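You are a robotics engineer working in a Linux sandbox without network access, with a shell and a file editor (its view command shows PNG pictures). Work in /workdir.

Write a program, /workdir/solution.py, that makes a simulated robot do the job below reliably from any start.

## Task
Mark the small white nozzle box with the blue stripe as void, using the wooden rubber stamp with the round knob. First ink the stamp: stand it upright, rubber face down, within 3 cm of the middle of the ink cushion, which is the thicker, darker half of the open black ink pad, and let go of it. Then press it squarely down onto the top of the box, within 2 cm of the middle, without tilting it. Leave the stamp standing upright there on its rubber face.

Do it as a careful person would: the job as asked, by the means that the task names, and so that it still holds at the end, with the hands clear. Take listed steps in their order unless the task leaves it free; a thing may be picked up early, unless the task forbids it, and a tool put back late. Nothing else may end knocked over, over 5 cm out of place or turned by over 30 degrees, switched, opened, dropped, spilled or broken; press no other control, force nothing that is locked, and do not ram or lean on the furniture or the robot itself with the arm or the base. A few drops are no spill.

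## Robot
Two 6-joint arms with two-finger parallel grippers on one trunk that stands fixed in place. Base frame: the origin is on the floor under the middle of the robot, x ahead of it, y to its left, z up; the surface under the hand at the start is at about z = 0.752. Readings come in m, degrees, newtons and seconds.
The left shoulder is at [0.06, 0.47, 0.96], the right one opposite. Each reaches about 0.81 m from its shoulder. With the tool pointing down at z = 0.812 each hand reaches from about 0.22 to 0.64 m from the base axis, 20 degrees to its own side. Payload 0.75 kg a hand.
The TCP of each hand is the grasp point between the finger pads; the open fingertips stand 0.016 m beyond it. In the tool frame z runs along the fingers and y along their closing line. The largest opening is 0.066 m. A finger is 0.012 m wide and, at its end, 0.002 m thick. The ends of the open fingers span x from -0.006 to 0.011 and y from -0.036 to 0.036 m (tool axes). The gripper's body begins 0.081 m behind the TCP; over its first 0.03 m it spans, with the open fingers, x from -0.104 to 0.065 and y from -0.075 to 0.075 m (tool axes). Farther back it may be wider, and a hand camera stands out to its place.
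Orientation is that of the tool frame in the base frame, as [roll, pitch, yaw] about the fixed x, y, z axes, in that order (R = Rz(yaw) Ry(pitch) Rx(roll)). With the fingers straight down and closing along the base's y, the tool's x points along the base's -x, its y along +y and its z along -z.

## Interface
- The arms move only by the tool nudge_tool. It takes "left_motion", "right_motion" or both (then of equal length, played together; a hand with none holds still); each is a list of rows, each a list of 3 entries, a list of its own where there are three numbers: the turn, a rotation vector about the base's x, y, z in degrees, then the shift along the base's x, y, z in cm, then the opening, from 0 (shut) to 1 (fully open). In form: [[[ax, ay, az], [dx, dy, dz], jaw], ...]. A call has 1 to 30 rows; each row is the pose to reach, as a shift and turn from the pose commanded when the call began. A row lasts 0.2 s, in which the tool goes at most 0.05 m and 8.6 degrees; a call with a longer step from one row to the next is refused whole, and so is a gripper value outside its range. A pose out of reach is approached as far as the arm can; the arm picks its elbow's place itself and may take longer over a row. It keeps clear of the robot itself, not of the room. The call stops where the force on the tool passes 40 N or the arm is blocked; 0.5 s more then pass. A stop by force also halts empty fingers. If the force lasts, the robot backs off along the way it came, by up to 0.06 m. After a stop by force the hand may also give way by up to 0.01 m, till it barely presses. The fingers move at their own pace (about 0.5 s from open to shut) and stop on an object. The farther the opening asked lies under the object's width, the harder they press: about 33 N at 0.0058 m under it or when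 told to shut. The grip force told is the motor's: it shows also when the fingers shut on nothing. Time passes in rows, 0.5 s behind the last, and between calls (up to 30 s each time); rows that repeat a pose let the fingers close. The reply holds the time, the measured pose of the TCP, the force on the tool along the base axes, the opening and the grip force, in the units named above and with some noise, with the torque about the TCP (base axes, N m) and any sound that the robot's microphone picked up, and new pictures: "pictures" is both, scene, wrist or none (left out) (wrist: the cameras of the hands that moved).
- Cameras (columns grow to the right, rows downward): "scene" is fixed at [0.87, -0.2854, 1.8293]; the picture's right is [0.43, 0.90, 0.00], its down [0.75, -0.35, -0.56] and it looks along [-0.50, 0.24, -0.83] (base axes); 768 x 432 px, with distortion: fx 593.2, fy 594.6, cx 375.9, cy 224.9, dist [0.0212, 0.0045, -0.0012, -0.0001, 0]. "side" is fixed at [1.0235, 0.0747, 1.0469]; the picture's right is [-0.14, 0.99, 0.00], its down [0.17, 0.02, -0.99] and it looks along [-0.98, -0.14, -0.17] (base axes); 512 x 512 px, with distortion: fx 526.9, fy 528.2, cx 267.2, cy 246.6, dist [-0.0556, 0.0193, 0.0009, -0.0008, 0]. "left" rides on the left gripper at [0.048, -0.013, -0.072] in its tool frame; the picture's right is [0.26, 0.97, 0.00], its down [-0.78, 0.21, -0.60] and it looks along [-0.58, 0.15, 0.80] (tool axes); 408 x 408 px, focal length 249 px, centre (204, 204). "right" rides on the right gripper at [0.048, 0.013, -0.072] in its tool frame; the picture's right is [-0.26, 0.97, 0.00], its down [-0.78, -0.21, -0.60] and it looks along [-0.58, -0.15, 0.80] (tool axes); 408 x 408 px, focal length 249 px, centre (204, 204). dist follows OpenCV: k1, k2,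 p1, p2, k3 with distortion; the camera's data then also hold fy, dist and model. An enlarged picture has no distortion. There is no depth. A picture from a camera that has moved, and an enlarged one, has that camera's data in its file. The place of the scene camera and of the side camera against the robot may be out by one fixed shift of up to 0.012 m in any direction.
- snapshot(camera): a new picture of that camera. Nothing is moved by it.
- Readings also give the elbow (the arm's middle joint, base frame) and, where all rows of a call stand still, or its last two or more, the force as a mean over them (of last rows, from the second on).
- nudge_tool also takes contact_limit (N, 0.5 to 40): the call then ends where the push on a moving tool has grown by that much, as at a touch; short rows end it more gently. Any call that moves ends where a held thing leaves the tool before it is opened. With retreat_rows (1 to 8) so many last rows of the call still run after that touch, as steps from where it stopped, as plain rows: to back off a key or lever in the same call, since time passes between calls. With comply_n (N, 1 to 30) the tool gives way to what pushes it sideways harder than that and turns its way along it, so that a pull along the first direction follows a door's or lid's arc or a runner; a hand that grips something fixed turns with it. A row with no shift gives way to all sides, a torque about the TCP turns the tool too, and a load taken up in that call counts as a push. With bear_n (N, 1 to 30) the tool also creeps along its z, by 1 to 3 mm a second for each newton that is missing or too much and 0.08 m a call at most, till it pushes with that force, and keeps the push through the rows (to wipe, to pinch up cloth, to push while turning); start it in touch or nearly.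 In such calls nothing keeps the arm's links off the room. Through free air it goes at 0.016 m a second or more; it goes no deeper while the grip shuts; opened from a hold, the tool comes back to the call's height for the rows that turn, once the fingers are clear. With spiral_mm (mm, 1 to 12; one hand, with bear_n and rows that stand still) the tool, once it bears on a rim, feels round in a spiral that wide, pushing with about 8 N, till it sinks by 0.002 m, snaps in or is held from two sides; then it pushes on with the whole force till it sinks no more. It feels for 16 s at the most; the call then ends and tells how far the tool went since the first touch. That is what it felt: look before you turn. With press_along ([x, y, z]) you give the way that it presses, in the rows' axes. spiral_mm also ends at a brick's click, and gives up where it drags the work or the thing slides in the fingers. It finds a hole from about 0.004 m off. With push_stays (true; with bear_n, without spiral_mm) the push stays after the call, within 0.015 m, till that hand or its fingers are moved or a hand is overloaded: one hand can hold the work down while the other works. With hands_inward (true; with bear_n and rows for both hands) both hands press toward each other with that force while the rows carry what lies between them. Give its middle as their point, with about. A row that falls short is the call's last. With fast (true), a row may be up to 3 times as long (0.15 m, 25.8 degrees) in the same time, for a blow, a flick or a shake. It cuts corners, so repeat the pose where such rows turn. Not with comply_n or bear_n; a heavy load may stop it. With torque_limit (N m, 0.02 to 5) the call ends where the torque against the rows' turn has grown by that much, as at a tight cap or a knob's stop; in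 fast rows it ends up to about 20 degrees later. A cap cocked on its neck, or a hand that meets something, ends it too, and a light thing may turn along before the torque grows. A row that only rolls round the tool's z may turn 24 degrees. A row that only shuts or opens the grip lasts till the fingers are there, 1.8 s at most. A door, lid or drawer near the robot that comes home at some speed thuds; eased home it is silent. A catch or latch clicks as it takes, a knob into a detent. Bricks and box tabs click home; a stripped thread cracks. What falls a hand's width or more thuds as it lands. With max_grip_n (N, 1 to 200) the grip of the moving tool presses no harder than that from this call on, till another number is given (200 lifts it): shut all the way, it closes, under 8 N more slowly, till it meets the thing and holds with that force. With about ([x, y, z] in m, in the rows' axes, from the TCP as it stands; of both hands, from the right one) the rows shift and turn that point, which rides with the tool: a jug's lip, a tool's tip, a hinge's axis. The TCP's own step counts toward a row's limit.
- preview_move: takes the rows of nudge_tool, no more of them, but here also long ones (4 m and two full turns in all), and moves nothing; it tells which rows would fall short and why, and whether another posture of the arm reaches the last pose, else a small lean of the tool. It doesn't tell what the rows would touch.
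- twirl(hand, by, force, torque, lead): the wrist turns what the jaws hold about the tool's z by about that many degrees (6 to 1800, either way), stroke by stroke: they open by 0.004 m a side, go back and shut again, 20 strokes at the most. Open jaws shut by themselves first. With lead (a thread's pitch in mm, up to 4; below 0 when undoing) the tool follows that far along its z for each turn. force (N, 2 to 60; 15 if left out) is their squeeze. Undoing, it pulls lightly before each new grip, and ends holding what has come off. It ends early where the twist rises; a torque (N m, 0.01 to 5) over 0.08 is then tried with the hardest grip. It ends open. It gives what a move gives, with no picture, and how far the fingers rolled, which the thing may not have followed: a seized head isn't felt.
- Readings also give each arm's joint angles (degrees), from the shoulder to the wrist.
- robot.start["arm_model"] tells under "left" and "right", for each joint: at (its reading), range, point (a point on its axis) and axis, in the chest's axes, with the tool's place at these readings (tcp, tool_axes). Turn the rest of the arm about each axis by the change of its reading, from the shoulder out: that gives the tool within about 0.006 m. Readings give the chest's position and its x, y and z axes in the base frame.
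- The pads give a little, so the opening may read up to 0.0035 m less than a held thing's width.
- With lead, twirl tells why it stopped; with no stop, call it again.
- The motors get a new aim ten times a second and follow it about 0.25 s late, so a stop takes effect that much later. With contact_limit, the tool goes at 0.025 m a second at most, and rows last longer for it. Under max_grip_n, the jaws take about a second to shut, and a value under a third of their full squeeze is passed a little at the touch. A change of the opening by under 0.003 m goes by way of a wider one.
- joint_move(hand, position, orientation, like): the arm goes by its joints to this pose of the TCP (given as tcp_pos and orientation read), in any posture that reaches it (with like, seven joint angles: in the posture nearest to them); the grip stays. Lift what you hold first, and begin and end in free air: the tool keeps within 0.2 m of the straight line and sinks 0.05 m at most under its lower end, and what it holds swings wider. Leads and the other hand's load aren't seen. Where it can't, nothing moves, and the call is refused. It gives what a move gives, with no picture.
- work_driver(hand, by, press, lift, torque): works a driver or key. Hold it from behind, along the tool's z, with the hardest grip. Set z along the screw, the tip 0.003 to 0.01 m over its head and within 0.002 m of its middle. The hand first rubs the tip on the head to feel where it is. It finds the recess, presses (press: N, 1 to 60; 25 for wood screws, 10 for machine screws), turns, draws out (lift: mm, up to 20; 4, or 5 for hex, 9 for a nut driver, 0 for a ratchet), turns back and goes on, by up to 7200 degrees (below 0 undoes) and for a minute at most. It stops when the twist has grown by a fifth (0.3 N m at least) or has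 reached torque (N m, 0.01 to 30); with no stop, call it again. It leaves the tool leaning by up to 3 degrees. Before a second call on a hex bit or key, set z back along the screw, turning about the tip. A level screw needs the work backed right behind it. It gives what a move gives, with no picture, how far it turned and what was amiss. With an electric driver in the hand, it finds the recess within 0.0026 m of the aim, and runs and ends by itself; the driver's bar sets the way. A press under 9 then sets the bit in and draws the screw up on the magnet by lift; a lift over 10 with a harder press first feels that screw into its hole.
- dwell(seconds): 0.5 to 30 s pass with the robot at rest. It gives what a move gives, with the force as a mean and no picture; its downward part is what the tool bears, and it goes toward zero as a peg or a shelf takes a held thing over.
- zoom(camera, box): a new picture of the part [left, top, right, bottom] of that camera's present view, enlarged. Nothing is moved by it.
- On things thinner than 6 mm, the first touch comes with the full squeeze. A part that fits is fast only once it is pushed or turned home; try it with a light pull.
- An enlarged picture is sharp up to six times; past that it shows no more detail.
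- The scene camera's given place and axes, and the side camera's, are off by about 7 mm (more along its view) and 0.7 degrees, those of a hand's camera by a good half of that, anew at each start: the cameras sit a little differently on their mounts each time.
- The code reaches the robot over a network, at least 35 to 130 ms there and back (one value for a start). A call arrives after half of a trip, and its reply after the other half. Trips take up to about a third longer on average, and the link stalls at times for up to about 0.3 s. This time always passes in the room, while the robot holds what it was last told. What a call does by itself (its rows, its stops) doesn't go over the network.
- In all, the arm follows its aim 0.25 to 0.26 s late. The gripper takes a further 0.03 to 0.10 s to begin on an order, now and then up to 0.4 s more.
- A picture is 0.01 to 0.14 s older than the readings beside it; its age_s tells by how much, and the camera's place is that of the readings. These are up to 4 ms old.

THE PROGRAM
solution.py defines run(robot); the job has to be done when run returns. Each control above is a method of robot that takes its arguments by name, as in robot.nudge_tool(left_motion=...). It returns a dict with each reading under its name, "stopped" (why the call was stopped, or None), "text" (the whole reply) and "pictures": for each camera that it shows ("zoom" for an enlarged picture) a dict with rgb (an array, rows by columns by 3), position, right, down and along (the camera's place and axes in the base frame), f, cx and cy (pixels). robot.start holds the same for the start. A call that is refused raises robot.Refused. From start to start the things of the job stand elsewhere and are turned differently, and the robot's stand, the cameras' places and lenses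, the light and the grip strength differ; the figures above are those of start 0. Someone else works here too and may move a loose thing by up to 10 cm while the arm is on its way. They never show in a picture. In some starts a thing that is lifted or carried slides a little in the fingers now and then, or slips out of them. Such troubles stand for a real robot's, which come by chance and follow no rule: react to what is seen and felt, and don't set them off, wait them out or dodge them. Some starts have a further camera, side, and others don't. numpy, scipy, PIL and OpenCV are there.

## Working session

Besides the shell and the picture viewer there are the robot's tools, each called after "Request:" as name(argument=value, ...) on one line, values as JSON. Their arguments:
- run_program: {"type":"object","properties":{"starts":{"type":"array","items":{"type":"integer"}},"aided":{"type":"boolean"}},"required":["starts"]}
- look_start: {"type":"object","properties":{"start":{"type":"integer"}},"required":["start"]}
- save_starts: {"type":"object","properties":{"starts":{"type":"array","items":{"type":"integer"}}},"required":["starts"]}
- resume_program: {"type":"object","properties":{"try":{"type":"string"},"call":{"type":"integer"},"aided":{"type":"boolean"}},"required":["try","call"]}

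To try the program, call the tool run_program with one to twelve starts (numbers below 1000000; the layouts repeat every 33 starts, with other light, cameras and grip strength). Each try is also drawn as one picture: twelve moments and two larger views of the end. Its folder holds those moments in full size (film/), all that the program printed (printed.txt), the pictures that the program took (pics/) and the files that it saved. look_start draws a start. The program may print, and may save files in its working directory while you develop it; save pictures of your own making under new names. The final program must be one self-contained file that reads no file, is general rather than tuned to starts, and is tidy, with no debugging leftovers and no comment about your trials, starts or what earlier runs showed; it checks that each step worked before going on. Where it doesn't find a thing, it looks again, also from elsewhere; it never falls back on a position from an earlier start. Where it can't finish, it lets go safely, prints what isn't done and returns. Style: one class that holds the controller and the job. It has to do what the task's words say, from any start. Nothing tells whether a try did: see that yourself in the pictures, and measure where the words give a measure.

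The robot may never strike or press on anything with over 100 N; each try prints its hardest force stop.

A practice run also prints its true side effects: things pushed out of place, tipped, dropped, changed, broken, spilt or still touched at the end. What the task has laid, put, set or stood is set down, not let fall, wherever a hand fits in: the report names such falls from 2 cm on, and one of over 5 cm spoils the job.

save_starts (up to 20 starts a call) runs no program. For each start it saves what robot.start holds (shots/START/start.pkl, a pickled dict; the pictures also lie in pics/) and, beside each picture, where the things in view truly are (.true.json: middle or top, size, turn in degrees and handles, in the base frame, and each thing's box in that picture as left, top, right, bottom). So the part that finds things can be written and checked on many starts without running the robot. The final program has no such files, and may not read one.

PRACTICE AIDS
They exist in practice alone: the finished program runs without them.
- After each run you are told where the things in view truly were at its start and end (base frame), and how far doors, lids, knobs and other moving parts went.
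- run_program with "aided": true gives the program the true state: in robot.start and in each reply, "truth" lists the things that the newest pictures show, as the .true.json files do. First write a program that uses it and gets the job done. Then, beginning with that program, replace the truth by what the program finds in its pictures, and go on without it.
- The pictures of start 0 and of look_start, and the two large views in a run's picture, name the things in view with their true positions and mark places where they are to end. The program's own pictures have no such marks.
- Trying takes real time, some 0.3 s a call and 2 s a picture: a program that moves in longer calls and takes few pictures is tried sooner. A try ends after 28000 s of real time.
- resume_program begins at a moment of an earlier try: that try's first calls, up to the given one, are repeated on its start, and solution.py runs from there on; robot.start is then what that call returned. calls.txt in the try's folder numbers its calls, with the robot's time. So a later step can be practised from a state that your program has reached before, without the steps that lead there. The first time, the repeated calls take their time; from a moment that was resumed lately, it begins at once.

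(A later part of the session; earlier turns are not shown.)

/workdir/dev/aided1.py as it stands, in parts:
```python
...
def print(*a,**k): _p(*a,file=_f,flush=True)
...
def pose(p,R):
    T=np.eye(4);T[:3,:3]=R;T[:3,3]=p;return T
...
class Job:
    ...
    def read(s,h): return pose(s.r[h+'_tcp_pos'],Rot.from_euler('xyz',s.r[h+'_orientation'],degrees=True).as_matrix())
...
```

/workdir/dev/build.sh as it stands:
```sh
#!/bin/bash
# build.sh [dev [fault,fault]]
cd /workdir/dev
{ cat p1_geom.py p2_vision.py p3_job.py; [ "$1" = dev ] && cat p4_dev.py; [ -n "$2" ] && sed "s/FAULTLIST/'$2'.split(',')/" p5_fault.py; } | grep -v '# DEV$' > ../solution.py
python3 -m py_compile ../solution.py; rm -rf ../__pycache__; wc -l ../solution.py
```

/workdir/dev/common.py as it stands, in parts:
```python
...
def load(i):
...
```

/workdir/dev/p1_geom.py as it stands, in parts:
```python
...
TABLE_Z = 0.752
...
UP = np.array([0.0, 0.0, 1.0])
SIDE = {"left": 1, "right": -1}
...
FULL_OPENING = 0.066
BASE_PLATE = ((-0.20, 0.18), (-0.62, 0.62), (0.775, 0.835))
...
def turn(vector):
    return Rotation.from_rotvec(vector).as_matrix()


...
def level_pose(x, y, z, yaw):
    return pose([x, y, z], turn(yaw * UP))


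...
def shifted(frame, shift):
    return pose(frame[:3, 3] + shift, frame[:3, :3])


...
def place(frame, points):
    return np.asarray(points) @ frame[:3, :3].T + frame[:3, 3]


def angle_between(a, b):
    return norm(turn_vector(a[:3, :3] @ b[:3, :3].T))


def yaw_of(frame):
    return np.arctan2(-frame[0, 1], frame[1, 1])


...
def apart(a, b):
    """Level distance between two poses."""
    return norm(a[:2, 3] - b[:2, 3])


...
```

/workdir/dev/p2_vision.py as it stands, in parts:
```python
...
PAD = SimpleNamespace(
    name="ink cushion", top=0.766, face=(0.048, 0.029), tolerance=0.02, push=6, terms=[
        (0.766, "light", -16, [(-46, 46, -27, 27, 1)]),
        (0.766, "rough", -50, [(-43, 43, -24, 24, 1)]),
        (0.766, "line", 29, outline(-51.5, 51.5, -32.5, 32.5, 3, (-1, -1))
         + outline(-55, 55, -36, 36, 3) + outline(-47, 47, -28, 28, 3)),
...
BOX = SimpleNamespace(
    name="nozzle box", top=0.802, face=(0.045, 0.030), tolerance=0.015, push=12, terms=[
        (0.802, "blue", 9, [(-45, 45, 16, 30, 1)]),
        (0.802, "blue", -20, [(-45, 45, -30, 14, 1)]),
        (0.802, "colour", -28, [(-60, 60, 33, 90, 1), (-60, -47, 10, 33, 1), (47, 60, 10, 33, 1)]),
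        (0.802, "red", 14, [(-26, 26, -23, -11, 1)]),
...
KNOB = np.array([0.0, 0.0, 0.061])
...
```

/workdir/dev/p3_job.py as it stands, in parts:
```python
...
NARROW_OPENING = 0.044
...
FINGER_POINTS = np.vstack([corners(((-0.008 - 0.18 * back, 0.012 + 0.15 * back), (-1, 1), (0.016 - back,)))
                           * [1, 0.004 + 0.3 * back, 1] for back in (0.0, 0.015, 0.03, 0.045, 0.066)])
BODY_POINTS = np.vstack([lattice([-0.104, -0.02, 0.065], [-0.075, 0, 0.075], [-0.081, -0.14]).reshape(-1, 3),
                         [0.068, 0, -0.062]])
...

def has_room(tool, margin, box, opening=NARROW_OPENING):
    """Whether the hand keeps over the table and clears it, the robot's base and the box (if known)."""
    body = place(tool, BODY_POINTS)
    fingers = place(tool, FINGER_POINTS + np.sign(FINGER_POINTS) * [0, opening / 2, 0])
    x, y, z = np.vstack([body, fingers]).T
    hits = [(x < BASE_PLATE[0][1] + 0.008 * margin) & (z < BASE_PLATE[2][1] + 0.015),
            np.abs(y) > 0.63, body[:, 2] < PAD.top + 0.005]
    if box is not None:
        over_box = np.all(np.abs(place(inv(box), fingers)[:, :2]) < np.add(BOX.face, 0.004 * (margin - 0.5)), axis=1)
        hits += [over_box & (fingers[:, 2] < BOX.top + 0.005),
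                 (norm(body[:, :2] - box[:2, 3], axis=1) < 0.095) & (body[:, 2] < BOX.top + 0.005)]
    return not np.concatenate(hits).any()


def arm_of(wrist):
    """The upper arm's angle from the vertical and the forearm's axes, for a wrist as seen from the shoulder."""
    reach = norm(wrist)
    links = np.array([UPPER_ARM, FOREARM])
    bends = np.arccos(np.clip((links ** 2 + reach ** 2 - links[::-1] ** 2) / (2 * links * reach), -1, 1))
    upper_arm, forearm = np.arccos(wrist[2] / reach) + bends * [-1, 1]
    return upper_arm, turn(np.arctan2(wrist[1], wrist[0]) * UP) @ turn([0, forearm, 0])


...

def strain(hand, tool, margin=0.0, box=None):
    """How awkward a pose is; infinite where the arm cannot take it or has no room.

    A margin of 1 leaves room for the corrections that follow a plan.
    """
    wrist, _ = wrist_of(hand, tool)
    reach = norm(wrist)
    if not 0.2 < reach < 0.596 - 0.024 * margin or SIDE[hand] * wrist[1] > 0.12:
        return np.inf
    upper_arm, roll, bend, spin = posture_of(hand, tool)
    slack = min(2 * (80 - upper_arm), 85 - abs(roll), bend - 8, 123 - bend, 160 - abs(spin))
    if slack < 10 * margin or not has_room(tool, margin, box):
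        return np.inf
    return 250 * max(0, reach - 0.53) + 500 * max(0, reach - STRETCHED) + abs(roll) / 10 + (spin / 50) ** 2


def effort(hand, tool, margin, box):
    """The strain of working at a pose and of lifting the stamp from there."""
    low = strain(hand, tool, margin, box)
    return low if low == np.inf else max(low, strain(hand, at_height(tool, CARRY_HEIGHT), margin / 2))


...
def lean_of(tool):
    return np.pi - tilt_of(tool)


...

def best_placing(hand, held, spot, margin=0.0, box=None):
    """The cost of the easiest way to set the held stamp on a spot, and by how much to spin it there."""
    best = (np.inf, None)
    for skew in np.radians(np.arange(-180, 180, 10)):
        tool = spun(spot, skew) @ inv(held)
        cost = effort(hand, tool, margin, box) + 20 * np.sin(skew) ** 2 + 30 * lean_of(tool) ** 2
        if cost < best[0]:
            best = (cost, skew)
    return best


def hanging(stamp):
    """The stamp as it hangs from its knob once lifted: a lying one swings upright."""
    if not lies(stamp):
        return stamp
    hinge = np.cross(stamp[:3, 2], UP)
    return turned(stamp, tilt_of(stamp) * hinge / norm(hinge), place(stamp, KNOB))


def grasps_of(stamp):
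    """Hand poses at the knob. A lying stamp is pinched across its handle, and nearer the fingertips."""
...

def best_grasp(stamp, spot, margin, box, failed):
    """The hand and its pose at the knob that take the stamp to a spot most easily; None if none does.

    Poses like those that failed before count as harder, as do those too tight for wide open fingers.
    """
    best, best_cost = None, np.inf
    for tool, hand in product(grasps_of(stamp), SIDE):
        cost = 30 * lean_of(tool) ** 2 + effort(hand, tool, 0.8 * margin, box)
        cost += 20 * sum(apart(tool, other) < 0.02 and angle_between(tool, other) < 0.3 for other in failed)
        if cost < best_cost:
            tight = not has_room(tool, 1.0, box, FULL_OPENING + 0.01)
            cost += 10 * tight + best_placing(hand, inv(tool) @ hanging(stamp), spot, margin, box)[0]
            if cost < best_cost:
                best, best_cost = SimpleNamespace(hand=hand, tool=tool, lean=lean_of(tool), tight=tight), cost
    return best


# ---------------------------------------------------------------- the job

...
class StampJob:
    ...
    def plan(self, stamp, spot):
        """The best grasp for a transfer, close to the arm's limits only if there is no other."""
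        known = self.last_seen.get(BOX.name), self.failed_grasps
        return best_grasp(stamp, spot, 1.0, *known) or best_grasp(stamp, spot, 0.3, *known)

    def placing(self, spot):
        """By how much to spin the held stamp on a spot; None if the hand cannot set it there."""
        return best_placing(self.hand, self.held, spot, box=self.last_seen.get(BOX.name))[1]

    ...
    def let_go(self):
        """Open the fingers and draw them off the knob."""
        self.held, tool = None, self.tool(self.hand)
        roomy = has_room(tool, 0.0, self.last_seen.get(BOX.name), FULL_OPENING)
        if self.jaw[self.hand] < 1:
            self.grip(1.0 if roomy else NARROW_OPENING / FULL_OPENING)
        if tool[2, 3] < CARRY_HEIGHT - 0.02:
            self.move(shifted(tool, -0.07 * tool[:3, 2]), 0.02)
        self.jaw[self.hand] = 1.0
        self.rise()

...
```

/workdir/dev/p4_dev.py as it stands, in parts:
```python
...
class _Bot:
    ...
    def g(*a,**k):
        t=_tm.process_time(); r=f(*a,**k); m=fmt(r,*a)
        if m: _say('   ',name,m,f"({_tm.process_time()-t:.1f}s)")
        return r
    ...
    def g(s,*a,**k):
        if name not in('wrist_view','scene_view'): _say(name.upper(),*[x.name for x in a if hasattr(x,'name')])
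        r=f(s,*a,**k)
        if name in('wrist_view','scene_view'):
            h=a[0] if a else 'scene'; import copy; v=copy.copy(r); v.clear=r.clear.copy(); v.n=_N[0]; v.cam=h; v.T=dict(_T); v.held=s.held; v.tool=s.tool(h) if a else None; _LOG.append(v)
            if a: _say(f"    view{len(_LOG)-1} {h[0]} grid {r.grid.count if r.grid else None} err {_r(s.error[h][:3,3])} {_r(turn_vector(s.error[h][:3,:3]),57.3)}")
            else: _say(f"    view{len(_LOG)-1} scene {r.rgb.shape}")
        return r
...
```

```bash
cd /workdir/dev; cp p3_job.py p3_v6.py; cp p2_vision.py p2_v3.py
python3 - <<'E'
import re
s=open('p3_job.py').read()
old=s[s.index('def has_room'):s.index('def arm_of')]
new='''def has_room(tool, margin, seen, opening=NARROW_OPENING):
    """Whether the hand keeps over the table and clears it, the robot's base, and the pad and box if `seen`."""
    body = place(tool, BODY_POINTS)
    fingers = place(tool, FINGER_POINTS + np.sign(FINGER_POINTS) * [0, opening / 2, 0])
    x, y, z = np.vstack([body, fingers]).T
    hits = [(x < BASE_PLATE[0][1] + 0.008 * margin) & (z < BASE_PLATE[2][1] + 0.015),
            np.abs(y) > 0.63, body[:, 2] < PAD.top + 0.005]
    for thing in (PAD, BOX):
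        if thing.name in seen and z.min() < thing.top + 0.005:
            spot = seen[thing.name]
            over = np.abs(place(inv(spot), fingers)[:, :2]) < np.add(thing.half_size, 0.004 * (margin - 0.5))
            hits += [over.all(1) & (fingers[:, 2] < thing.top + 0.003),
                     (norm(body[:, :2] - spot[:2, 3], axis=1) < 0.095) & (body[:, 2] < thing.top + 0.005)]
    return not np.concatenate(hits).any()


'''
s=s.replace(old,new)
s=s.replace('def strain(hand, tool, margin=0.0, box=None):','def strain(hand, tool, margin, seen=()):')
s=s.replace('not has_room(tool, margin, box):','not has_room(tool, margin, seen):')
s=s.replace('def effort(hand, tool, margin, box):','def effort(hand, tool, margin, seen):')
s=s.replace('low = strain(hand, tool, margin, box)','low = strain(hand, tool, margin, seen)')
s=s.replace('def best_placing(hand, held, spot, margin=0.0, box=None):','def best_placing(hand, held, spot, margin, seen):')
s=s.replace('effort(hand, tool, margin, box) + 20','effort(hand, tool, margin, seen) + 20')
old=s[s.index('def best_grasp'):s.index('# ---------------------------------------------------------------- the job')]
new='''def best_grasp(stamp, spot, margin, seen, failed):
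    """The hand and its pose at the knob that take the stamp to a spot most easily; None if none does.

    Poses too tight for wide open fingers count as harder, as do those like one that failed before.
    None is tried a third time.
    """
    best, best_cost = None, np.inf
    for tool, hand in product(grasps_of(stamp), SIDE):
        failures = sum(apart(tool, other) < 0.02 and angle_between(tool, other) < 0.3 for other in failed)
        cost = 30 * lean_of(tool) ** 2 + 20 * failures + effort(hand, tool, 0.8 * margin, seen)
        if cost < best_cost and failures < 2:
            tight = not has_room(tool, 1.0, seen, FULL_OPENING + 0.01)
            cost += 10 * tight + best_placing(hand, inv(tool) @ hanging(stamp), spot, margin, seen)[0]
            if cost < best_cost:
                best, best_cost = SimpleNamespace(hand=hand, tool=tool, lean=lean_of(tool), tight=tight), cost
    return best


'''
s=s.replace(old,new)
s=s.replace('known = self.last_seen.get(BOX.name), self.failed_grasps','known = self.last_seen, self.failed_grasps')
s=s.replace('best_placing(self.hand, self.held, spot, box=self.last_seen.get(BOX.name))[1]','best_placing(self.hand, self.held, spot, 0.0, self.last_seen)[1]')
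s=s.replace('has_room(tool, 0.0, self.last_seen.get(BOX.name), FULL_OPENING)','has_room(tool, 0.0, self.last_seen, FULL_OPENING)')
open('p3_job.py','w').write(s)
v=open('p2_vision.py').read()
v=v.replace('''name="ink cushion", top=0.766, face=(0.048, 0.029), tolerance=0.02, push=6, terms=[''','''name="ink cushion", top=0.766, face=(0.048, 0.029), half_size=(0.055, 0.036), tolerance=0.02, push=6, terms=[''')
v=v.replace('''name="nozzle box", top=0.802, face=(0.045, 0.030), tolerance=0.015, push=12, terms=[''','''name="nozzle box", top=0.802, face=(0.045, 0.030), half_size=(0.045, 0.030), tolerance=0.015, push=12, terms=[''')
open('p2_vision.py','w').write(v)
E
grep -n "box" p3_job.py | grep -v '"""' ; grep -n "strain(" p3_job.py
cat > t_tight3.py <<'E'
import p3_job as N, p3_v6 as O, json, glob, time
from p3_job import *
d=lambda g:g and (g.hand[0],int(np.degrees(yaw_of(g.tool)).round()),int(np.degrees(g.lean).round()),bool(g.tight))
pad=level_pose(.516,-.098,PAD.top,np.radians(-96))
h=np.arctan2(-.022+.009,.494-.458)
st=pose([.458,-.009,.768],turn((h+np.pi/2)*UP)@turn([np.pi/2,0,0])); print(place(st,KNOB))
mid=level_pose(.327,.022,TABLE_Z,0)
for m in(1,.3): print('398',m,d(O.best_grasp(st,mid,m,None,[])),d(N.best_grasp(st,mid,m,{PAD.name:pad},[])))
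# lying on the cushion
pad=level_pose(.40,-.1,PAD.top,0)
for yaw in range(0,360,45):
    st=pose([0,0,0],turn(np.radians(yaw)*UP)@turn([np.pi/2,0,0])); st=shifted(st,np.array([.40,-.1,.7815])-place(st,.045*UP))
    print('on cushion',yaw,d(O.best_grasp(st,pad,1,None,[])),d(N.best_grasp(st,pad,1,{PAD.name:pad},[])))
for k in range(20):
    T={('cushion' if 'top' in t and t['name']=='ink pad' else t['name']):t for f in glob.glob(f'../shots/{k}/**/*.true.json',recursive=True) for t in (lambda j:j if isinstance(j,list) else j.get('things',[]))(json.load(open(f)))}
    try: s=level_pose(*T['rubber stamp']['centre'][:2],TABLE_Z,np.pi/2); p=level_pose(*T['cushion']['top'],np.radians(T['cushion']['yaw'])); b=level_pose(*T['nozzle box']['centre'][:2],BOX.top,np.radians(T['nozzle box']['yaw']))
    except KeyError as e: print(k,'missing',e); continue
    out=[]
    for a,c in((s,p),(p,b)):
        r=[d(O.best_grasp(a,c,1,b,[])),d(N.best_grasp(a,c,1,{PAD.name:p,BOX.name:b},[]))]
        out.append('same' if r[0]==r[1] else str(r))
    print(k,out,end='; ')
E
OMP_NUM_THREADS=1 python3 t_tight3.py
```

```text
269:        box = np.clip([pixels.min(0), pixels.max(0)], 0, whole.clear.shape[::-1]).astype(int)
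270:        view = make_view(self.robot.zoom(camera="scene", box=box.ravel().tolist())["pictures"]["zoom"])
58:def strain(hand, tool, margin, seen=()):
76:    low = strain(hand, tool, margin, seen)
77:    return low if low == np.inf else max(low, strain(hand, at_height(tool, CARRY_HEIGHT), margin / 2))
400:            if strain(self.hand, goal, 0.8) < 16:
[ 0.51537379 -0.02971831  0.768     ]
398 1 ('l', -20, 40, False) None
398 0.3 ('l', -20, 35, False) None
on cushion 0 ('r', 90, 0, False) ('r', 90, 0, False)
on cushion 45 ('r', 135, 0, False) ('r', 135, 0, False)
on cushion 90 ('r', 0, 5, False) ('r', 0, 5, False)
on cushion 135 ('r', 45, 5, False) ('r', 45, 5, False)
on cushion 180 ('r', 90, 5, False) ('r', 90, 5, False)
on cushion 225 ('r', 135, 0, False) ('r', 135, 0, False)
on cushion 270 ('r', 0, 0, False) ('r', 0, 0, False)
on cushion 315 ('r', 45, 0, False) ('r', 45, 0, False)
0 ['same', 'same']; 1 ['same', 'same']; 2 ['same', 'same']; 3 ['same', 'same']; 4 ['same', 'same']; 5 ['same', 'same']; 6 ['same', 'same']; 7 ['same', 'same']; 8 ['same', 'same']; 9 ['same', 'same']; 10 ['same', 'same']; 11 ['same', 'same']; 12 ['same', 'same']; 13 ['same', 'same']; 14 ['same', 'same']; 15 ['same', 'same']; 16 ['same', 'same']; 17 ['same', 'same']; 18 ['same', 'same']; 19 ['same', 'same']; 
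```

```bash
cd /workdir; dev/build.sh; awk 'length>120{print FILENAME": "FNR}' solution.py; python3 -m pyflakes solution.py 2>&1 | head; grep -n -i "open(\|pickle\|DEV\|truth\|trial\|start [0-9]\|print(" solution.py; python3 - <<'E'
import ast,collections,re
s=open('/workdir/solution.py').read(); t=ast.parse(s)
names=[n.name for n in ast.walk(t) if isinstance(n,(ast.FunctionDef,ast.ClassDef))]+[x.id for n in t.body if isinstance(n,ast.Assign) for tg in n.targets for x in ast.walk(tg) if isinstance(x,ast.Name)]
print('unused:',[n for n in names if len(re.findall(r'\b'+n+r'\b',s))<2]); print('classes',[n.name for n in ast.walk(t) if isinstance(n,ast.ClassDef)])
print(re.findall(r'\n\n\n\n+',s).__len__(),'runs of 3+ blank lines')
E
sed -n 268,284p solution.py; sed -n 520,532p solution.py
```

```text
1215 ../solution.py
python3.13: No module named pyflakes
1197:            print(f"Setback: {trouble}")
1211:            print(f"Not done: the stamp has not been pressed onto the {thing.name}.")
unused: ['__init__']
classes ['StampJob']
0 runs of 3+ blank lines
        for scale in (3, 1):
            x = least_squares(residuals, x, loss="cauchy", f_scale=scale, x_scale=0.01, max_nfev=30).x
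        count = np.sum(norm(misses(x), axis=1) < 1.5)
        if count > best_count and np.abs(x[:3]).max() < 1.3 * doubt and abs(x[3]) < 0.035:
            best, best_count = x, count
    if best is None:
        return None
    return SimpleNamespace(turn=best[:3], rise=best[3], hole=eye[:2] + best[4:], count=best_count)


# ---------------------------------------------------------------- pad and box

def outline(x0, x1, y0, y1, width, signs=(1, 1)):
    """The four strips along a rectangle's sides."""
    w = width / 2
    return ([(x0, x1, y - w, y + w, signs[0]) for y in (y0, y1)]
            + [(x - w, x + w, y0, y1, signs[1]) for x in (x0, x1)])
        best = propped if propped.overlap > best.overlap + 0.04 else best
    return best if best and best.overlap > 0.55 else None


def hide_stamp(view, stamp):
    hide(view, [place(stamp, solid) for solid in STAMP_BOUNDS])


# ---------------------------------------------------------------- arms

PARKED = {hand: tool_pose([0.30, 0.42 * side, 1.05], -0.7 * side, 0) for hand, side in SIDE.items()}
EMPTY_HEIGHT = 0.96
CARRY_HEIGHT = 0.915
```

Request:
run_program(starts=[104])

```text
start 104: the program ran to its end; ended at 154 s after 76 calls; force stops 0; side effects: none; picture: runs/033_start104/film.png
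truly, at the start (base frame, m): rubber stamp middle [0.308, 0.283, 0.791], turned -90.0 degrees; ink pad top [0.284, 0.011, 0.766], turned -115.0 degrees; nozzle box middle [0.372, -0.15, 0.777], turned 18.0 degrees; ink pad middle [0.317, -0.004, 0.76], turned -115.0 degrees; probe switch middle [0.386, 0.42, 0.789], turned to -0.0 degrees (shut 0.0, open 60.0); laser height probe middle [0.442, 0.42, 0.767], turned 0.0 degrees
truly, at the end (base frame, m): rubber stamp middle [0.372, -0.148, 0.841], turned -160.0 degrees; ink pad top [0.284, 0.011, 0.766], turned -115.0 degrees; nozzle box middle [0.372, -0.15, 0.777], turned 18.0 degrees; probe switch middle [0.386, 0.42, 0.789], turned to -0.0 degrees (shut 0.0, open 60.0); laser height probe middle [0.442, 0.42, 0.767], turned 0.0 degrees; pendant enabling button middle [0.605, 0.595, 0.796], slid to -0.0 (shut 0.0, open 0.003)
truly, parts that move: probe switch turns from 0 (shut) to 60 (open) degrees: -0 at the start, -0 to -0 on the way, -0 at the end; pendant enabling button slides from 0 (shut) to 3 (open) mm: -0 at the start, -0 to -0 on the way, -0 at the end; pendant stop button slides from 0 (shut) to 6 (open) mm: 0 at the start, 0 to 0 on the way, 0 at the end
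```

Request:
run_program(starts=[20,21,22,23,24,25,26])

```text
start 20: the program ran to its end; ended at 169 s after 77 calls; force stops 0; side effects: none; picture: runs/034_start20/film.png
truly, at the start (base frame, m): rubber stamp middle [0.247, 0.092, 0.791], turned -90.0 degrees; ink pad top [0.502, -0.009, 0.766], turned 169.0 degrees; nozzle box middle [0.328, -0.072, 0.777], turned -160.0 degrees; probe switch middle [0.39, 0.27, 0.789], turned to -0.0 degrees (shut 0.0, open 60.0); ink pad middle [0.495, -0.045, 0.76], turned 169.0 degrees; laser height probe middle [0.445, 0.27, 0.767], turned 0.0 degrees; pendant stop button middle [0.51, 0.371, 0.836], slid to 0.0 (shut 0.0, open 0.006); pendant enabling button middle [0.455, 0.395, 0.796], slid to -0.0 (shut 0.0, open 0.003)
truly, at the end (base frame, m): rubber stamp middle [0.33, -0.07, 0.841], turned -161.0 degrees; ink pad top [0.502, -0.009, 0.766], turned 169.0 degrees; nozzle box middle [0.328, -0.072, 0.777], turned -160.0 degrees; HOLD key middle [0.421, 0.506, 0.812], slid to -0.0 (shut 0.0, open 0.002); GAS key middle [0.403, 0.529, 0.812], slid to -0.0 (shut 0.0, open 0.002); RUN key middle [0.438, 0.484, 0.812], slid to -0.0 (shut 0.0, open 0.002); CLEAR key middle [0.386, 0.551, 0.812], slid to -0.0 (shut 0.0, open 0.002); pendant enabling button middle [0.455, 0.395, 0.796], slid to -0.0 (shut 0.0, open 0.003); REC key middle [0.444, 0.524, 0.812], slid to -0.0 (shut 0.0, open 0.002); DEL key middle [0.426, 0.547, 0.812], slid to -0.0 (shut 0.0, open 0.002); SPEED key middle [0.461, 0.502, 0.812], slid to -0.0 (shut 0.0, open 0.002); pendant stop button middle [0.51, 0.371, 0.836], slid to 0.0 (shut 0.0, open 0.006); HOME key middle [0.409, 0.569, 0.812], slid to -0.0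 (shut 0.0, open 0.002); probe switch middle [0.39, 0.27, 0.789], turned to -0.0 degrees (shut 0.0, open 60.0); X plus key middle [0.467, 0.542, 0.812], slid to -0.0 (shut 0.0, open 0.002); Y plus key middle [0.449, 0.565, 0.812], slid to -0.0 (shut 0.0, open 0.002)
truly, parts that move: probe switch turns from 0 (shut) to 60 (open) degrees: -0 at the start, -0 to -0 on the way, -0 at the end; pendant stop button slides from 0 (shut) to 6 (open) mm: 0 at the start, 0 to 0 on the way, 0 at the end; pendant enabling button slides from 0 (shut) to 3 (open) mm: -0 at the start, -0 to -0 on the way, -0 at the end; HOLD key slides from 0 (shut) to 2 (open) mm: -0 at the start, -0 to -0 on the way, -0 at the end; GAS key slides from 0 (shut) to 2 (open) mm: -0 at the start, -0 to -0 on the way, -0 at the end; RUN key slides from 0 (shut) to 2 (open) mm: -0 at the start, -0 to -0 on the way, -0 at the end; CLEAR key slides from 0 (shut) to 2 (open) mm: -0 at the start, -0 to -0 on the way, -0 at the end; REC key slides from 0 (shut) to 2 (open) mm: -0 at the start, -0 to -0 on the way, -0 at the end

start 21: the program ran to its end; ended at 176 s after 75 calls; force stops 0; side effects: none; picture: runs/034_start21/film.png
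truly, at the start (base frame, m): rubber stamp middle [0.313, 0.129, 0.791], turned -90.0 degrees; ink pad top [0.445, -0.05, 0.766], turned 31.0 degrees; nozzle box middle [0.434, -0.182, 0.777], turned -28.0 degrees; ink pad middle [0.426, -0.019, 0.76], turned 31.0 degrees; probe switch middle [0.397, 0.27, 0.789], turned to -0.0 degrees (shut 0.0, open 60.0); laser height probe middle [0.453, 0.27, 0.767], turned 0.0 degrees
truly, at the end (base frame, m): rubber stamp middle [0.436, -0.183, 0.841], turned 160.0 degrees; ink pad top [0.445, -0.05, 0.766], turned 31.0 degrees; nozzle box middle [0.434, -0.182, 0.777], turned -28.0 degrees; probe switch middle [0.397, 0.27, 0.789], turned to -0.0 degrees (shut 0.0, open 60.0); laser height probe middle [0.453, 0.27, 0.767], turned 0.0 degrees; CLEAR key middle [0.586, 0.601, 0.812], slid to -0.0 (shut 0.0, open 0.002); GAS key middle [0.603, 0.579, 0.812], slid to -0.0 (shut 0.0, open 0.002); HOLD key middle [0.621, 0.556, 0.812], slid to -0.0 (shut 0.0, open 0.002); RUN key middle [0.639, 0.534, 0.812], slid to -0.0 (shut 0.0, open 0.002); pendant enabling button middle [0.655, 0.445, 0.796], slid to -0.0 (shut 0.0, open 0.003); HOME key middle [0.609, 0.619, 0.812], slid to -0.0 (shut 0.0, open 0.002); DEL key middle [0.626, 0.597, 0.812], slid to -0.0 (shut 0.0, open 0.002); REC key middle [0.644, 0.574, 0.812], slid to -0.0 (shut 0.0, open 0.002)
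truly, parts that move: probe switch turns from 0 (shut) to 60 (open) degrees: -0 at the start, -0 to -0 on the way, -0 at the end; CLEAR key slides from 0 (shut) to 2 (open) mm: -0 at the start, -0 to -0 on the way, -0 at the end; GAS key slides from 0 (shut) to 2 (open) mm: -0 at the start, -0 to -0 on the way, -0 at the end; HOLD key slides from 0 (shut) to 2 (open) mm: -0 at the start, -0 to -0 on the way, -0 at the end; RUN key slides from 0 (shut) to 2 (open) mm: -0 at the start, -0 to -0 on the way, -0 at the end; pendant enabling button slides from 0 (shut) to 3 (open) mm: -0 at the start, -0 to -0 on the way, -0 at the end; HOME key slides from 0 (shut) to 2 (open) mm: -0 at the start, -0 to -0 on the way, -0 at the end; DEL key slides from 0 (shut) to 2 (open) mm: -0 at the start, -0 to -0 on the way, -0 at the end

start 22: the program ran to its end; ended at 164 s after 76 calls; force stops 0; side effects: none; picture: runs/034_start22/film.png
truly, at the start (base frame, m): rubber stamp middle [0.268, 0.161, 0.791], turned -90.0 degrees; ink pad top [0.522, -0.119, 0.766], turned 92.0 degrees; nozzle box middle [0.363, -0.264, 0.777], turned -34.0 degrees; ink pad middle [0.486, -0.12, 0.76], turned 92.0 degrees; probe switch middle [0.44, 0.308, 0.789], turned to -0.0 degrees (shut 0.0, open 60.0); laser height probe middle [0.496, 0.308, 0.767], turned 0.0 degrees; pendant stop button middle [0.561, 0.371, 0.836], slid to 0.0 (shut 0.0, open 0.006); pendant enabling button middle [0.505, 0.395, 0.796], slid to -0.0 (shut 0.0, open 0.003); clear spatter guard middle [0.667, -0.4, 0.787], turned -90.0 degrees
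truly, at the end (base frame, m): rubber stamp middle [0.363, -0.262, 0.841], turned -45.0 degrees; ink pad top [0.522, -0.119, 0.766], turned 92.0 degrees; nozzle box middle [0.363, -0.264, 0.777], turned -34.0 degrees; GAS key middle [0.453, 0.529, 0.812], slid to -0.0 (shut 0.0, open 0.002); HOLD key middle [0.471, 0.506, 0.812], slid to -0.0 (shut 0.0, open 0.002); CLEAR key middle [0.436, 0.551, 0.812], slid to -0.0 (shut 0.0, open 0.002); RUN key middle [0.489, 0.484, 0.812], slid to -0.0 (shut 0.0, open 0.002); probe switch middle [0.44, 0.308, 0.789], turned to -0.0 degrees (shut 0.0, open 60.0); DEL key middle [0.476, 0.547, 0.812], slid to -0.0 (shut 0.0, open 0.002); REC key middle [0.494, 0.524, 0.812], slid to -0.0 (shut 0.0, open 0.002); pendant enabling button middle [0.505, 0.395, 0.796], slid to -0.0 (shut 0.0, open 0.003); HOME key middle [0.459, 0.569, 0.812], slid to -0.0 (shut 0.0, open 0.002); SPEED key middle [0.511, 0.502, 0.812], slid to -0.0 (shut 0.0, open 0.002); pendant stop button middle [0.561, 0.371, 0.836], slid to 0.0 (shut 0.0, open 0.006); Y plus key middle [0.499, 0.564, 0.812], slid to -0.0 (shut 0.0, open 0.002); X plus key middle [0.517, 0.542, 0.812], slid to -0.0 (shut 0.0, open 0.002)
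truly, parts that move: probe switch turns from 0 (shut) to 60 (open) degrees: -0 at the start, -0 to -0 on the way, -0 at the end; pendant stop button slides from 0 (shut) to 6 (open) mm: 0 at the start, 0 to 0 on the way, 0 at the end; pendant enabling button slides from 0 (shut) to 3 (open) mm: -0 at the start, -0 to -0 on the way, -0 at the end; GAS key slides from 0 (shut) to 2 (open) mm: -0 at the start, -0 to -0 on the way, -0 at the end; HOLD key slides from 0 (shut) to 2 (open) mm: -0 at the start, -0 to -0 on the way, -0 at the end; CLEAR key slides from 0 (shut) to 2 (open) mm: -0 at the start, -0 to -0 on the way, -0 at the end; RUN key slides from 0 (shut) to 2 (open) mm: -0 at the start, -0 to -0 on the way, -0 at the end; DEL key slides from 0 (shut) to 2 (open) mm: -0 at the start, -0 to -0 on the way, -0 at the end

start 23: the program ran to its end; ended at 161 s after 73 calls; force stops 0; side effects: none; picture: runs/034_start23/film.png
truly, at the start (base frame, m): rubber stamp middle [0.436, 0.168, 0.791], turned -90.0 degrees; ink pad top [0.496, -0.05, 0.766], turned 78.0 degrees; nozzle box middle [0.394, -0.261, 0.777], turned -64.0 degrees; ink pad middle [0.461, -0.042, 0.76], turned 78.0 degrees; probe switch middle [0.537, 0.22, 0.789], turned to -0.0 degrees (shut 0.0, open 60.0)
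truly, at the end (base frame, m): rubber stamp middle [0.395, -0.262, 0.841], turned -75.0 degrees; ink pad top [0.497, -0.05, 0.766], turned 78.0 degrees; nozzle box middle [0.394, -0.261, 0.777], turned -64.0 degrees; CLEAR key middle [0.486, 0.551, 0.812], slid to -0.0 (shut 0.0, open 0.002); GAS key middle [0.503, 0.529, 0.812], slid to -0.0 (shut 0.0, open 0.002); HOME key middle [0.509, 0.569, 0.812], slid to -0.0 (shut 0.0, open 0.002); Z plus key middle [0.532, 0.587, 0.812], slid to -0.0 (shut 0.0, open 0.002); pendant stop button middle [0.611, 0.371, 0.836], slid to 0.0 (shut 0.0, open 0.006); teach pendant middle [0.556, 0.538, 0.785], turned -142.0 degrees; probe switch middle [0.537, 0.22, 0.789], turned to -0.0 degrees (shut 0.0, open 60.0)
truly, parts that move: probe switch turns from 0 (shut) to 60 (open) degrees: -0 at the start, -0 to -0 on the way, -0 at the end; CLEAR key slides from 0 (shut) to 2 (open) mm: -0 at the start, -0 to -0 on the way, -0 at the end; GAS key slides from 0 (shut) to 2 (open) mm: -0 at the start, -0 to -0 on the way, -0 at the end; HOME key slides from 0 (shut) to 2 (open) mm: -0 at the start, -0 to -0 on the way, -0 at the end; Z plus key slides from 0 (shut) to 2 (open) mm: -0 at the start, -0 to -0 on the way, -0 at the end; pendant stop button slides from 0 (shut) to 6 (open) mm: 0 at the start, 0 to 0 on the way, 0 at the end; RESET key slides from 0 (shut) to 2 (open) mm: -0 at the start, -0 to -0 on the way, -0 at the end; MOTOR key slides from 0 (shut) to 2 (open) mm: -0 at the start, -0 to -0 on the way, -0 at the end

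start 24: the program ran to its end; ended at 184 s after 83 calls; force stops 0; side effects: none; picture: runs/034_start24/film.png
truly, at the start (base frame, m): rubber stamp middle [0.339, 0.262, 0.791], turned -90.0 degrees; ink pad top [0.367, 0.093, 0.766], turned -179.0 degrees; nozzle box middle [0.315, -0.134, 0.777], turned -17.0 degrees; probe switch middle [0.44, 0.351, 0.789], turned to -0.0 degrees (shut 0.0, open 60.0); laser height probe middle [0.496, 0.351, 0.767], turned 0.0 degrees; pendant stop button middle [0.561, 0.421, 0.836], slid to 0.0 (shut 0.0, open 0.006); ink pad middle [0.367, 0.057, 0.76], turned -179.0 degrees; HOLD key middle [0.471, 0.556, 0.812], slid to -0.0 (shut 0.0, open 0.002); GAS key middle [0.453, 0.579, 0.812], slid to -0.0 (shut 0.0, open 0.002); teach pendant middle [0.506, 0.588, 0.785], turned -142.0 degrees; pendant mode switch middle [0.651, 0.488, 0.826], turned to 0.0 degrees (shut 0.0, open 60.0); CLEAR key middle [0.436, 0.601, 0.812], slid to -0.0 (shut 0.0, open 0.002); DEL key middle [0.476, 0.597, 0.812], slid to -0.0 (shut 0.0, open 0.002); HOME key middle [0.459, 0.619, 0.812], slid to -0.0 (shut 0.0, open 0.002)
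truly, at the end (base frame, m): rubber stamp middle [0.316, -0.133, 0.841], turned 165.0 degrees; ink pad top [0.367, 0.093, 0.766], turned -179.0 degrees; nozzle box middle [0.315, -0.134, 0.777], turned -17.0 degrees; probe switch middle [0.44, 0.351, 0.789], turned to -0.0 degrees (shut 0.0, open 60.0); HOLD key middle [0.471, 0.556, 0.812], slid to -0.0 (shut 0.0, open 0.002); GAS key middle [0.453, 0.579, 0.812], slid to -0.0 (shut 0.0, open 0.002); pendant enabling button middle [0.505, 0.445, 0.796], slid to -0.0 (shut 0.0, open 0.003); CLEAR key middle [0.436, 0.601, 0.812], slid to -0.0 (shut 0.0, open 0.002); pendant stop button middle [0.561, 0.421, 0.836], slid to 0.0 (shut 0.0, open 0.006); laser height probe middle [0.496, 0.351, 0.767], turned 0.0 degrees; DEL key middle [0.476, 0.597, 0.812], slid to -0.0 (shut 0.0, open 0.002); HOME key middle [0.459, 0.619, 0.812], slid to -0.0 (shut 0.0, open 0.002); teach pendant middle [0.506, 0.588, 0.785], turned -142.0 degrees
truly, parts that move: probe switch turns from 0 (shut) to 60 (open) degrees: -0 at the start, -0 to -0 on the way, -0 at the end; pendant stop button slides from 0 (shut) to 6 (open) mm: 0 at the start, 0 to 0 on the way, 0 at the end; HOLD key slides from 0 (shut) to 2 (open) mm: -0 at the start, -0 to -0 on the way, -0 at the end; GAS key slides from 0 (shut) to 2 (open) mm: -0 at the start, -0 to -0 on the way, -0 at the end; pendant mode switch turns from 0 (shut) to 60 (open) degrees: 0 at the start, 0 to 0 on the way, 0 at the end; CLEAR key slides from 0 (shut) to 2 (open) mm: -0 at the start, -0 to -0 on the way, -0 at the end; DEL key slides from 0 (shut) to 2 (open) mm: -0 at the start, -0 to -0 on the way, -0 at the end; HOME key slides from 0 (shut) to 2 (open) mm: -0 at the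 start, -0 to -0 on the way, -0 at the end

start 25: the program ran to its end; ended at 166 s after 72 calls; force stops 0; side effects: none; picture: runs/034_start25/film.png
truly, at the start (base frame, m): rubber stamp middle [0.283, 0.005, 0.791], turned -90.0 degrees; ink pad top [0.55, -0.062, 0.766], turned 115.0 degrees; nozzle box middle [0.302, -0.35, 0.777], turned -124.0 degrees; probe switch middle [0.44, 0.19, 0.789], turned to -0.0 degrees (shut 0.0, open 60.0); laser height probe middle [0.495, 0.19, 0.767], turned 0.0 degrees; ink pad middle [0.517, -0.077, 0.76], turned 115.0 degrees; clear spatter guard middle [0.667, -0.4, 0.787], turned -90.0 degrees; pendant stop button middle [0.56, 0.371, 0.836], slid to 0.0 (shut 0.0, open 0.006); pendant enabling button middle [0.505, 0.395, 0.796], slid to -0.0 (shut 0.0, open 0.003)
truly, at the end (base frame, m): rubber stamp middle [0.303, -0.355, 0.841], turned -124.0 degrees; ink pad top [0.55, -0.062, 0.766], turned 115.0 degrees; nozzle box middle [0.302, -0.35, 0.777], turned -124.0 degrees; GAS key middle [0.453, 0.529, 0.812], slid to -0.0 (shut 0.0, open 0.002); CLEAR key middle [0.436, 0.551, 0.812], slid to -0.0 (shut 0.0, open 0.002); HOLD key middle [0.471, 0.506, 0.812], slid to -0.0 (shut 0.0, open 0.002); RUN key middle [0.488, 0.484, 0.812], slid to -0.0 (shut 0.0, open 0.002); DEL key middle [0.476, 0.547, 0.812], slid to -0.0 (shut 0.0, open 0.002); HOME key middle [0.459, 0.569, 0.812], slid to -0.0 (shut 0.0, open 0.002); REC key middle [0.494, 0.524, 0.812], slid to -0.0 (shut 0.0, open 0.002); pendant enabling button middle [0.505, 0.395, 0.796], slid to -0.0 (shut 0.0, open 0.003); SPEED key middle [0.511, 0.502, 0.812], slid to -0.0 (shut 0.0, open 0.002); pendant stop button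 middle [0.56, 0.371, 0.836], slid to 0.0 (shut 0.0, open 0.006); Y plus key middle [0.499, 0.565, 0.812], slid to -0.0 (shut 0.0, open 0.002); Z plus key middle [0.481, 0.587, 0.812], slid to -0.0 (shut 0.0, open 0.002); X plus key middle [0.517, 0.542, 0.812], slid to -0.0 (shut 0.0, open 0.002)
truly, parts that move: probe switch turns from 0 (shut) to 60 (open) degrees: -0 at the start, -0 to -0 on the way, -0 at the end; pendant stop button slides from 0 (shut) to 6 (open) mm: 0 at the start, 0 to 0 on the way, 0 at the end; pendant enabling button slides from 0 (shut) to 3 (open) mm: -0 at the start, -0 to -0 on the way, -0 at the end; GAS key slides from 0 (shut) to 2 (open) mm: -0 at the start, -0 to -0 on the way, -0 at the end; CLEAR key slides from 0 (shut) to 2 (open) mm: -0 at the start, -0 to -0 on the way, -0 at the end; HOLD key slides from 0 (shut) to 2 (open) mm: -0 at the start, -0 to -0 on the way, -0 at the end; RUN key slides from 0 (shut) to 2 (open) mm: -0 at the start, -0 to -0 on the way, -0 at the end; DEL key slides from 0 (shut) to 2 (open) mm: -0 at the start, -0 to -0 on the way, -0 at the end

start 26: the program ran to its end; ended at 171 s after 80 calls; force stops 0; side effects: none; picture: runs/034_start26/film.png
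truly, at the start (base frame, m): rubber stamp middle [0.549, -0.005, 0.791], turned -90.0 degrees; ink pad top [0.615, -0.165, 0.766], turned -154.0 degrees; nozzle box middle [0.427, -0.252, 0.777], turned -5.0 degrees; CLEAR key middle [0.436, 0.551, 0.812], slid to -0.0 (shut 0.0, open 0.002); HOME key middle [0.459, 0.569, 0.812], slid to -0.0 (shut 0.0, open 0.002); Z plus key middle [0.481, 0.587, 0.812], slid to -0.0 (shut 0.0, open 0.002); Z minus key middle [0.504, 0.605, 0.812], slid to -0.0 (shut 0.0, open 0.002); GAS key middle [0.453, 0.529, 0.812], slid to -0.0 (shut 0.0, open 0.002); DEL key middle [0.476, 0.547, 0.812], slid to -0.0 (shut 0.0, open 0.002); Y plus key middle [0.499, 0.565, 0.812], slid to -0.0 (shut 0.0, open 0.002); Y minus key middle [0.522, 0.582, 0.812], slid to -0.0 (shut 0.0, open 0.002); HOLD key middle [0.471, 0.506, 0.812], slid to -0.0 (shut 0.0, open 0.002); REC key middle [0.494, 0.524, 0.812], slid to -0.0 (shut 0.0, open 0.002); X plus key middle [0.517, 0.542, 0.812], slid to -0.0 (shut 0.0, open 0.002); X minus key middle [0.539, 0.56, 0.812], slid to -0.0 (shut 0.0, open 0.002); RUN key middle [0.488, 0.484, 0.812], slid to -0.0 (shut 0.0, open 0.002)
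truly, at the end (base frame, m): rubber stamp middle [0.428, -0.255, 0.841], turned -175.0 degrees; ink pad top [0.615, -0.165, 0.766], turned -154.0 degrees; nozzle box middle [0.427, -0.252, 0.777], turned -5.0 degrees; GAS key middle [0.453, 0.529, 0.812], slid to -0.0 (shut 0.0, open 0.002); CLEAR key middle [0.436, 0.551, 0.812], slid to -0.0 (shut 0.0, open 0.002); HOLD key middle [0.471, 0.506, 0.812], slid to -0.0 (shut 0.0, open 0.002); RUN key middle [0.488, 0.484, 0.812], slid to -0.0 (shut 0.0, open 0.002); DEL key middle [0.476, 0.547, 0.812], slid to -0.0 (shut 0.0, open 0.002); HOME key middle [0.459, 0.569, 0.812], slid to -0.0 (shut 0.0, open 0.002); REC key middle [0.494, 0.524, 0.812], slid to -0.0 (shut 0.0, open 0.002); SPEED key middle [0.511, 0.502, 0.812], slid to -0.0 (shut 0.0, open 0.002); pendant enabling button middle [0.505, 0.395, 0.796], slid to -0.0 (shut 0.0, open 0.003); Y plus key middle [0.499, 0.565, 0.812], slid to -0.0 (shut 0.0, open 0.002); Z plus key middle [0.481, 0.587, 0.812], slid to -0.0 (shut 0.0, open 0.002); pendant stop button middle [0.56, 0.371, 0.836], slid to 0.0 (shut 0.0, open 0.006); X plus key middle [0.517, 0.542, 0.812], slid to -0.0 (shut 0.0, open 0.002)
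truly, parts that move: CLEAR key slides from 0 (shut) to 2 (open) mm: -0 at the start, -0 to -0 on the way, -0 at the end; HOME key slides from 0 (shut) to 2 (open) mm: -0 at the start, -0 to -0 on the way, -0 at the end; Z plus key slides from 0 (shut) to 2 (open) mm: -0 at the start, -0 to -0 on the way, -0 at the end; Z minus key slides from 0 (shut) to 2 (open) mm: -0 at the start, -0 to -0 on the way, -0 at the end; GAS key slides from 0 (shut) to 2 (open) mm: -0 at the start, -0 to -0 on the way, -0 at the end; DEL key slides from 0 (shut) to 2 (open) mm: -0 at the start, -0 to -0 on the way, -0 at the end; Y plus key slides from 0 (shut) to 2 (open) mm: -0 at the start, -0 to -0 on the way, -0 at the end; Y minus key slides from 0 (shut) to 2 (open) mm: -0 at the start, -0 to -0 on the way, -0 at the end
```

```bash
cd /workdir; cp solution.py dev/final_v1.py; for k in 20 21 22 23 24 25 26; do echo "$k: $(cat runs/034_start$k/printed.txt)"; done; ls runs/034_start26 runs/034_start26/film; head -30 runs/034_start26/calls.txt | cut -c1-200
```

```text
20: 
21: 
22: 
23: 
24: 
25: 
26: 
runs/034_start26:
calls.txt
film
film.png
pics
printed.txt
solution.py

runs/034_start26/film:
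00_0s.png
01_15s.png
02_27s.png
03_46s.png
04_60s.png
05_72s.png
06_87s.png
07_98s.png
08_116s.png
09_138s.png
10_157s.png
11_171s.png
1 0.8 s zoom
2 4.0 s nudge_tool
3 6.8 s nudge_tool
4 6.9 s zoom
5 15.2 s nudge_tool
6 16.0 s nudge_tool
7 21.6 s nudge_tool
8 21.6 s zoom
9 26.5 s nudge_tool
10 27.3 s nudge_tool
11 33.0 s nudge_tool
12 33.8 s nudge_tool
13 37.4 s nudge_tool
14 39.0 s nudge_tool
15 40.2 s nudge_tool
16 41.0 s nudge_tool
17 43.0 s nudge_tool
18 43.8 s nudge_tool
19 45.5 s nudge_tool
20 46.3 s nudge_tool
21 48.5 s nudge_tool
22 49.2 s nudge_tool
23 52.2 s nudge_tool
24 53.8 s nudge_tool
25 59.6 s nudge_tool
26 61.2 s nudge_tool
27 62.0 s nudge_tool
28 66.5 s nudge_tool
29 68.3 s nudge_tool
30 69.0 s nudge_tool
```

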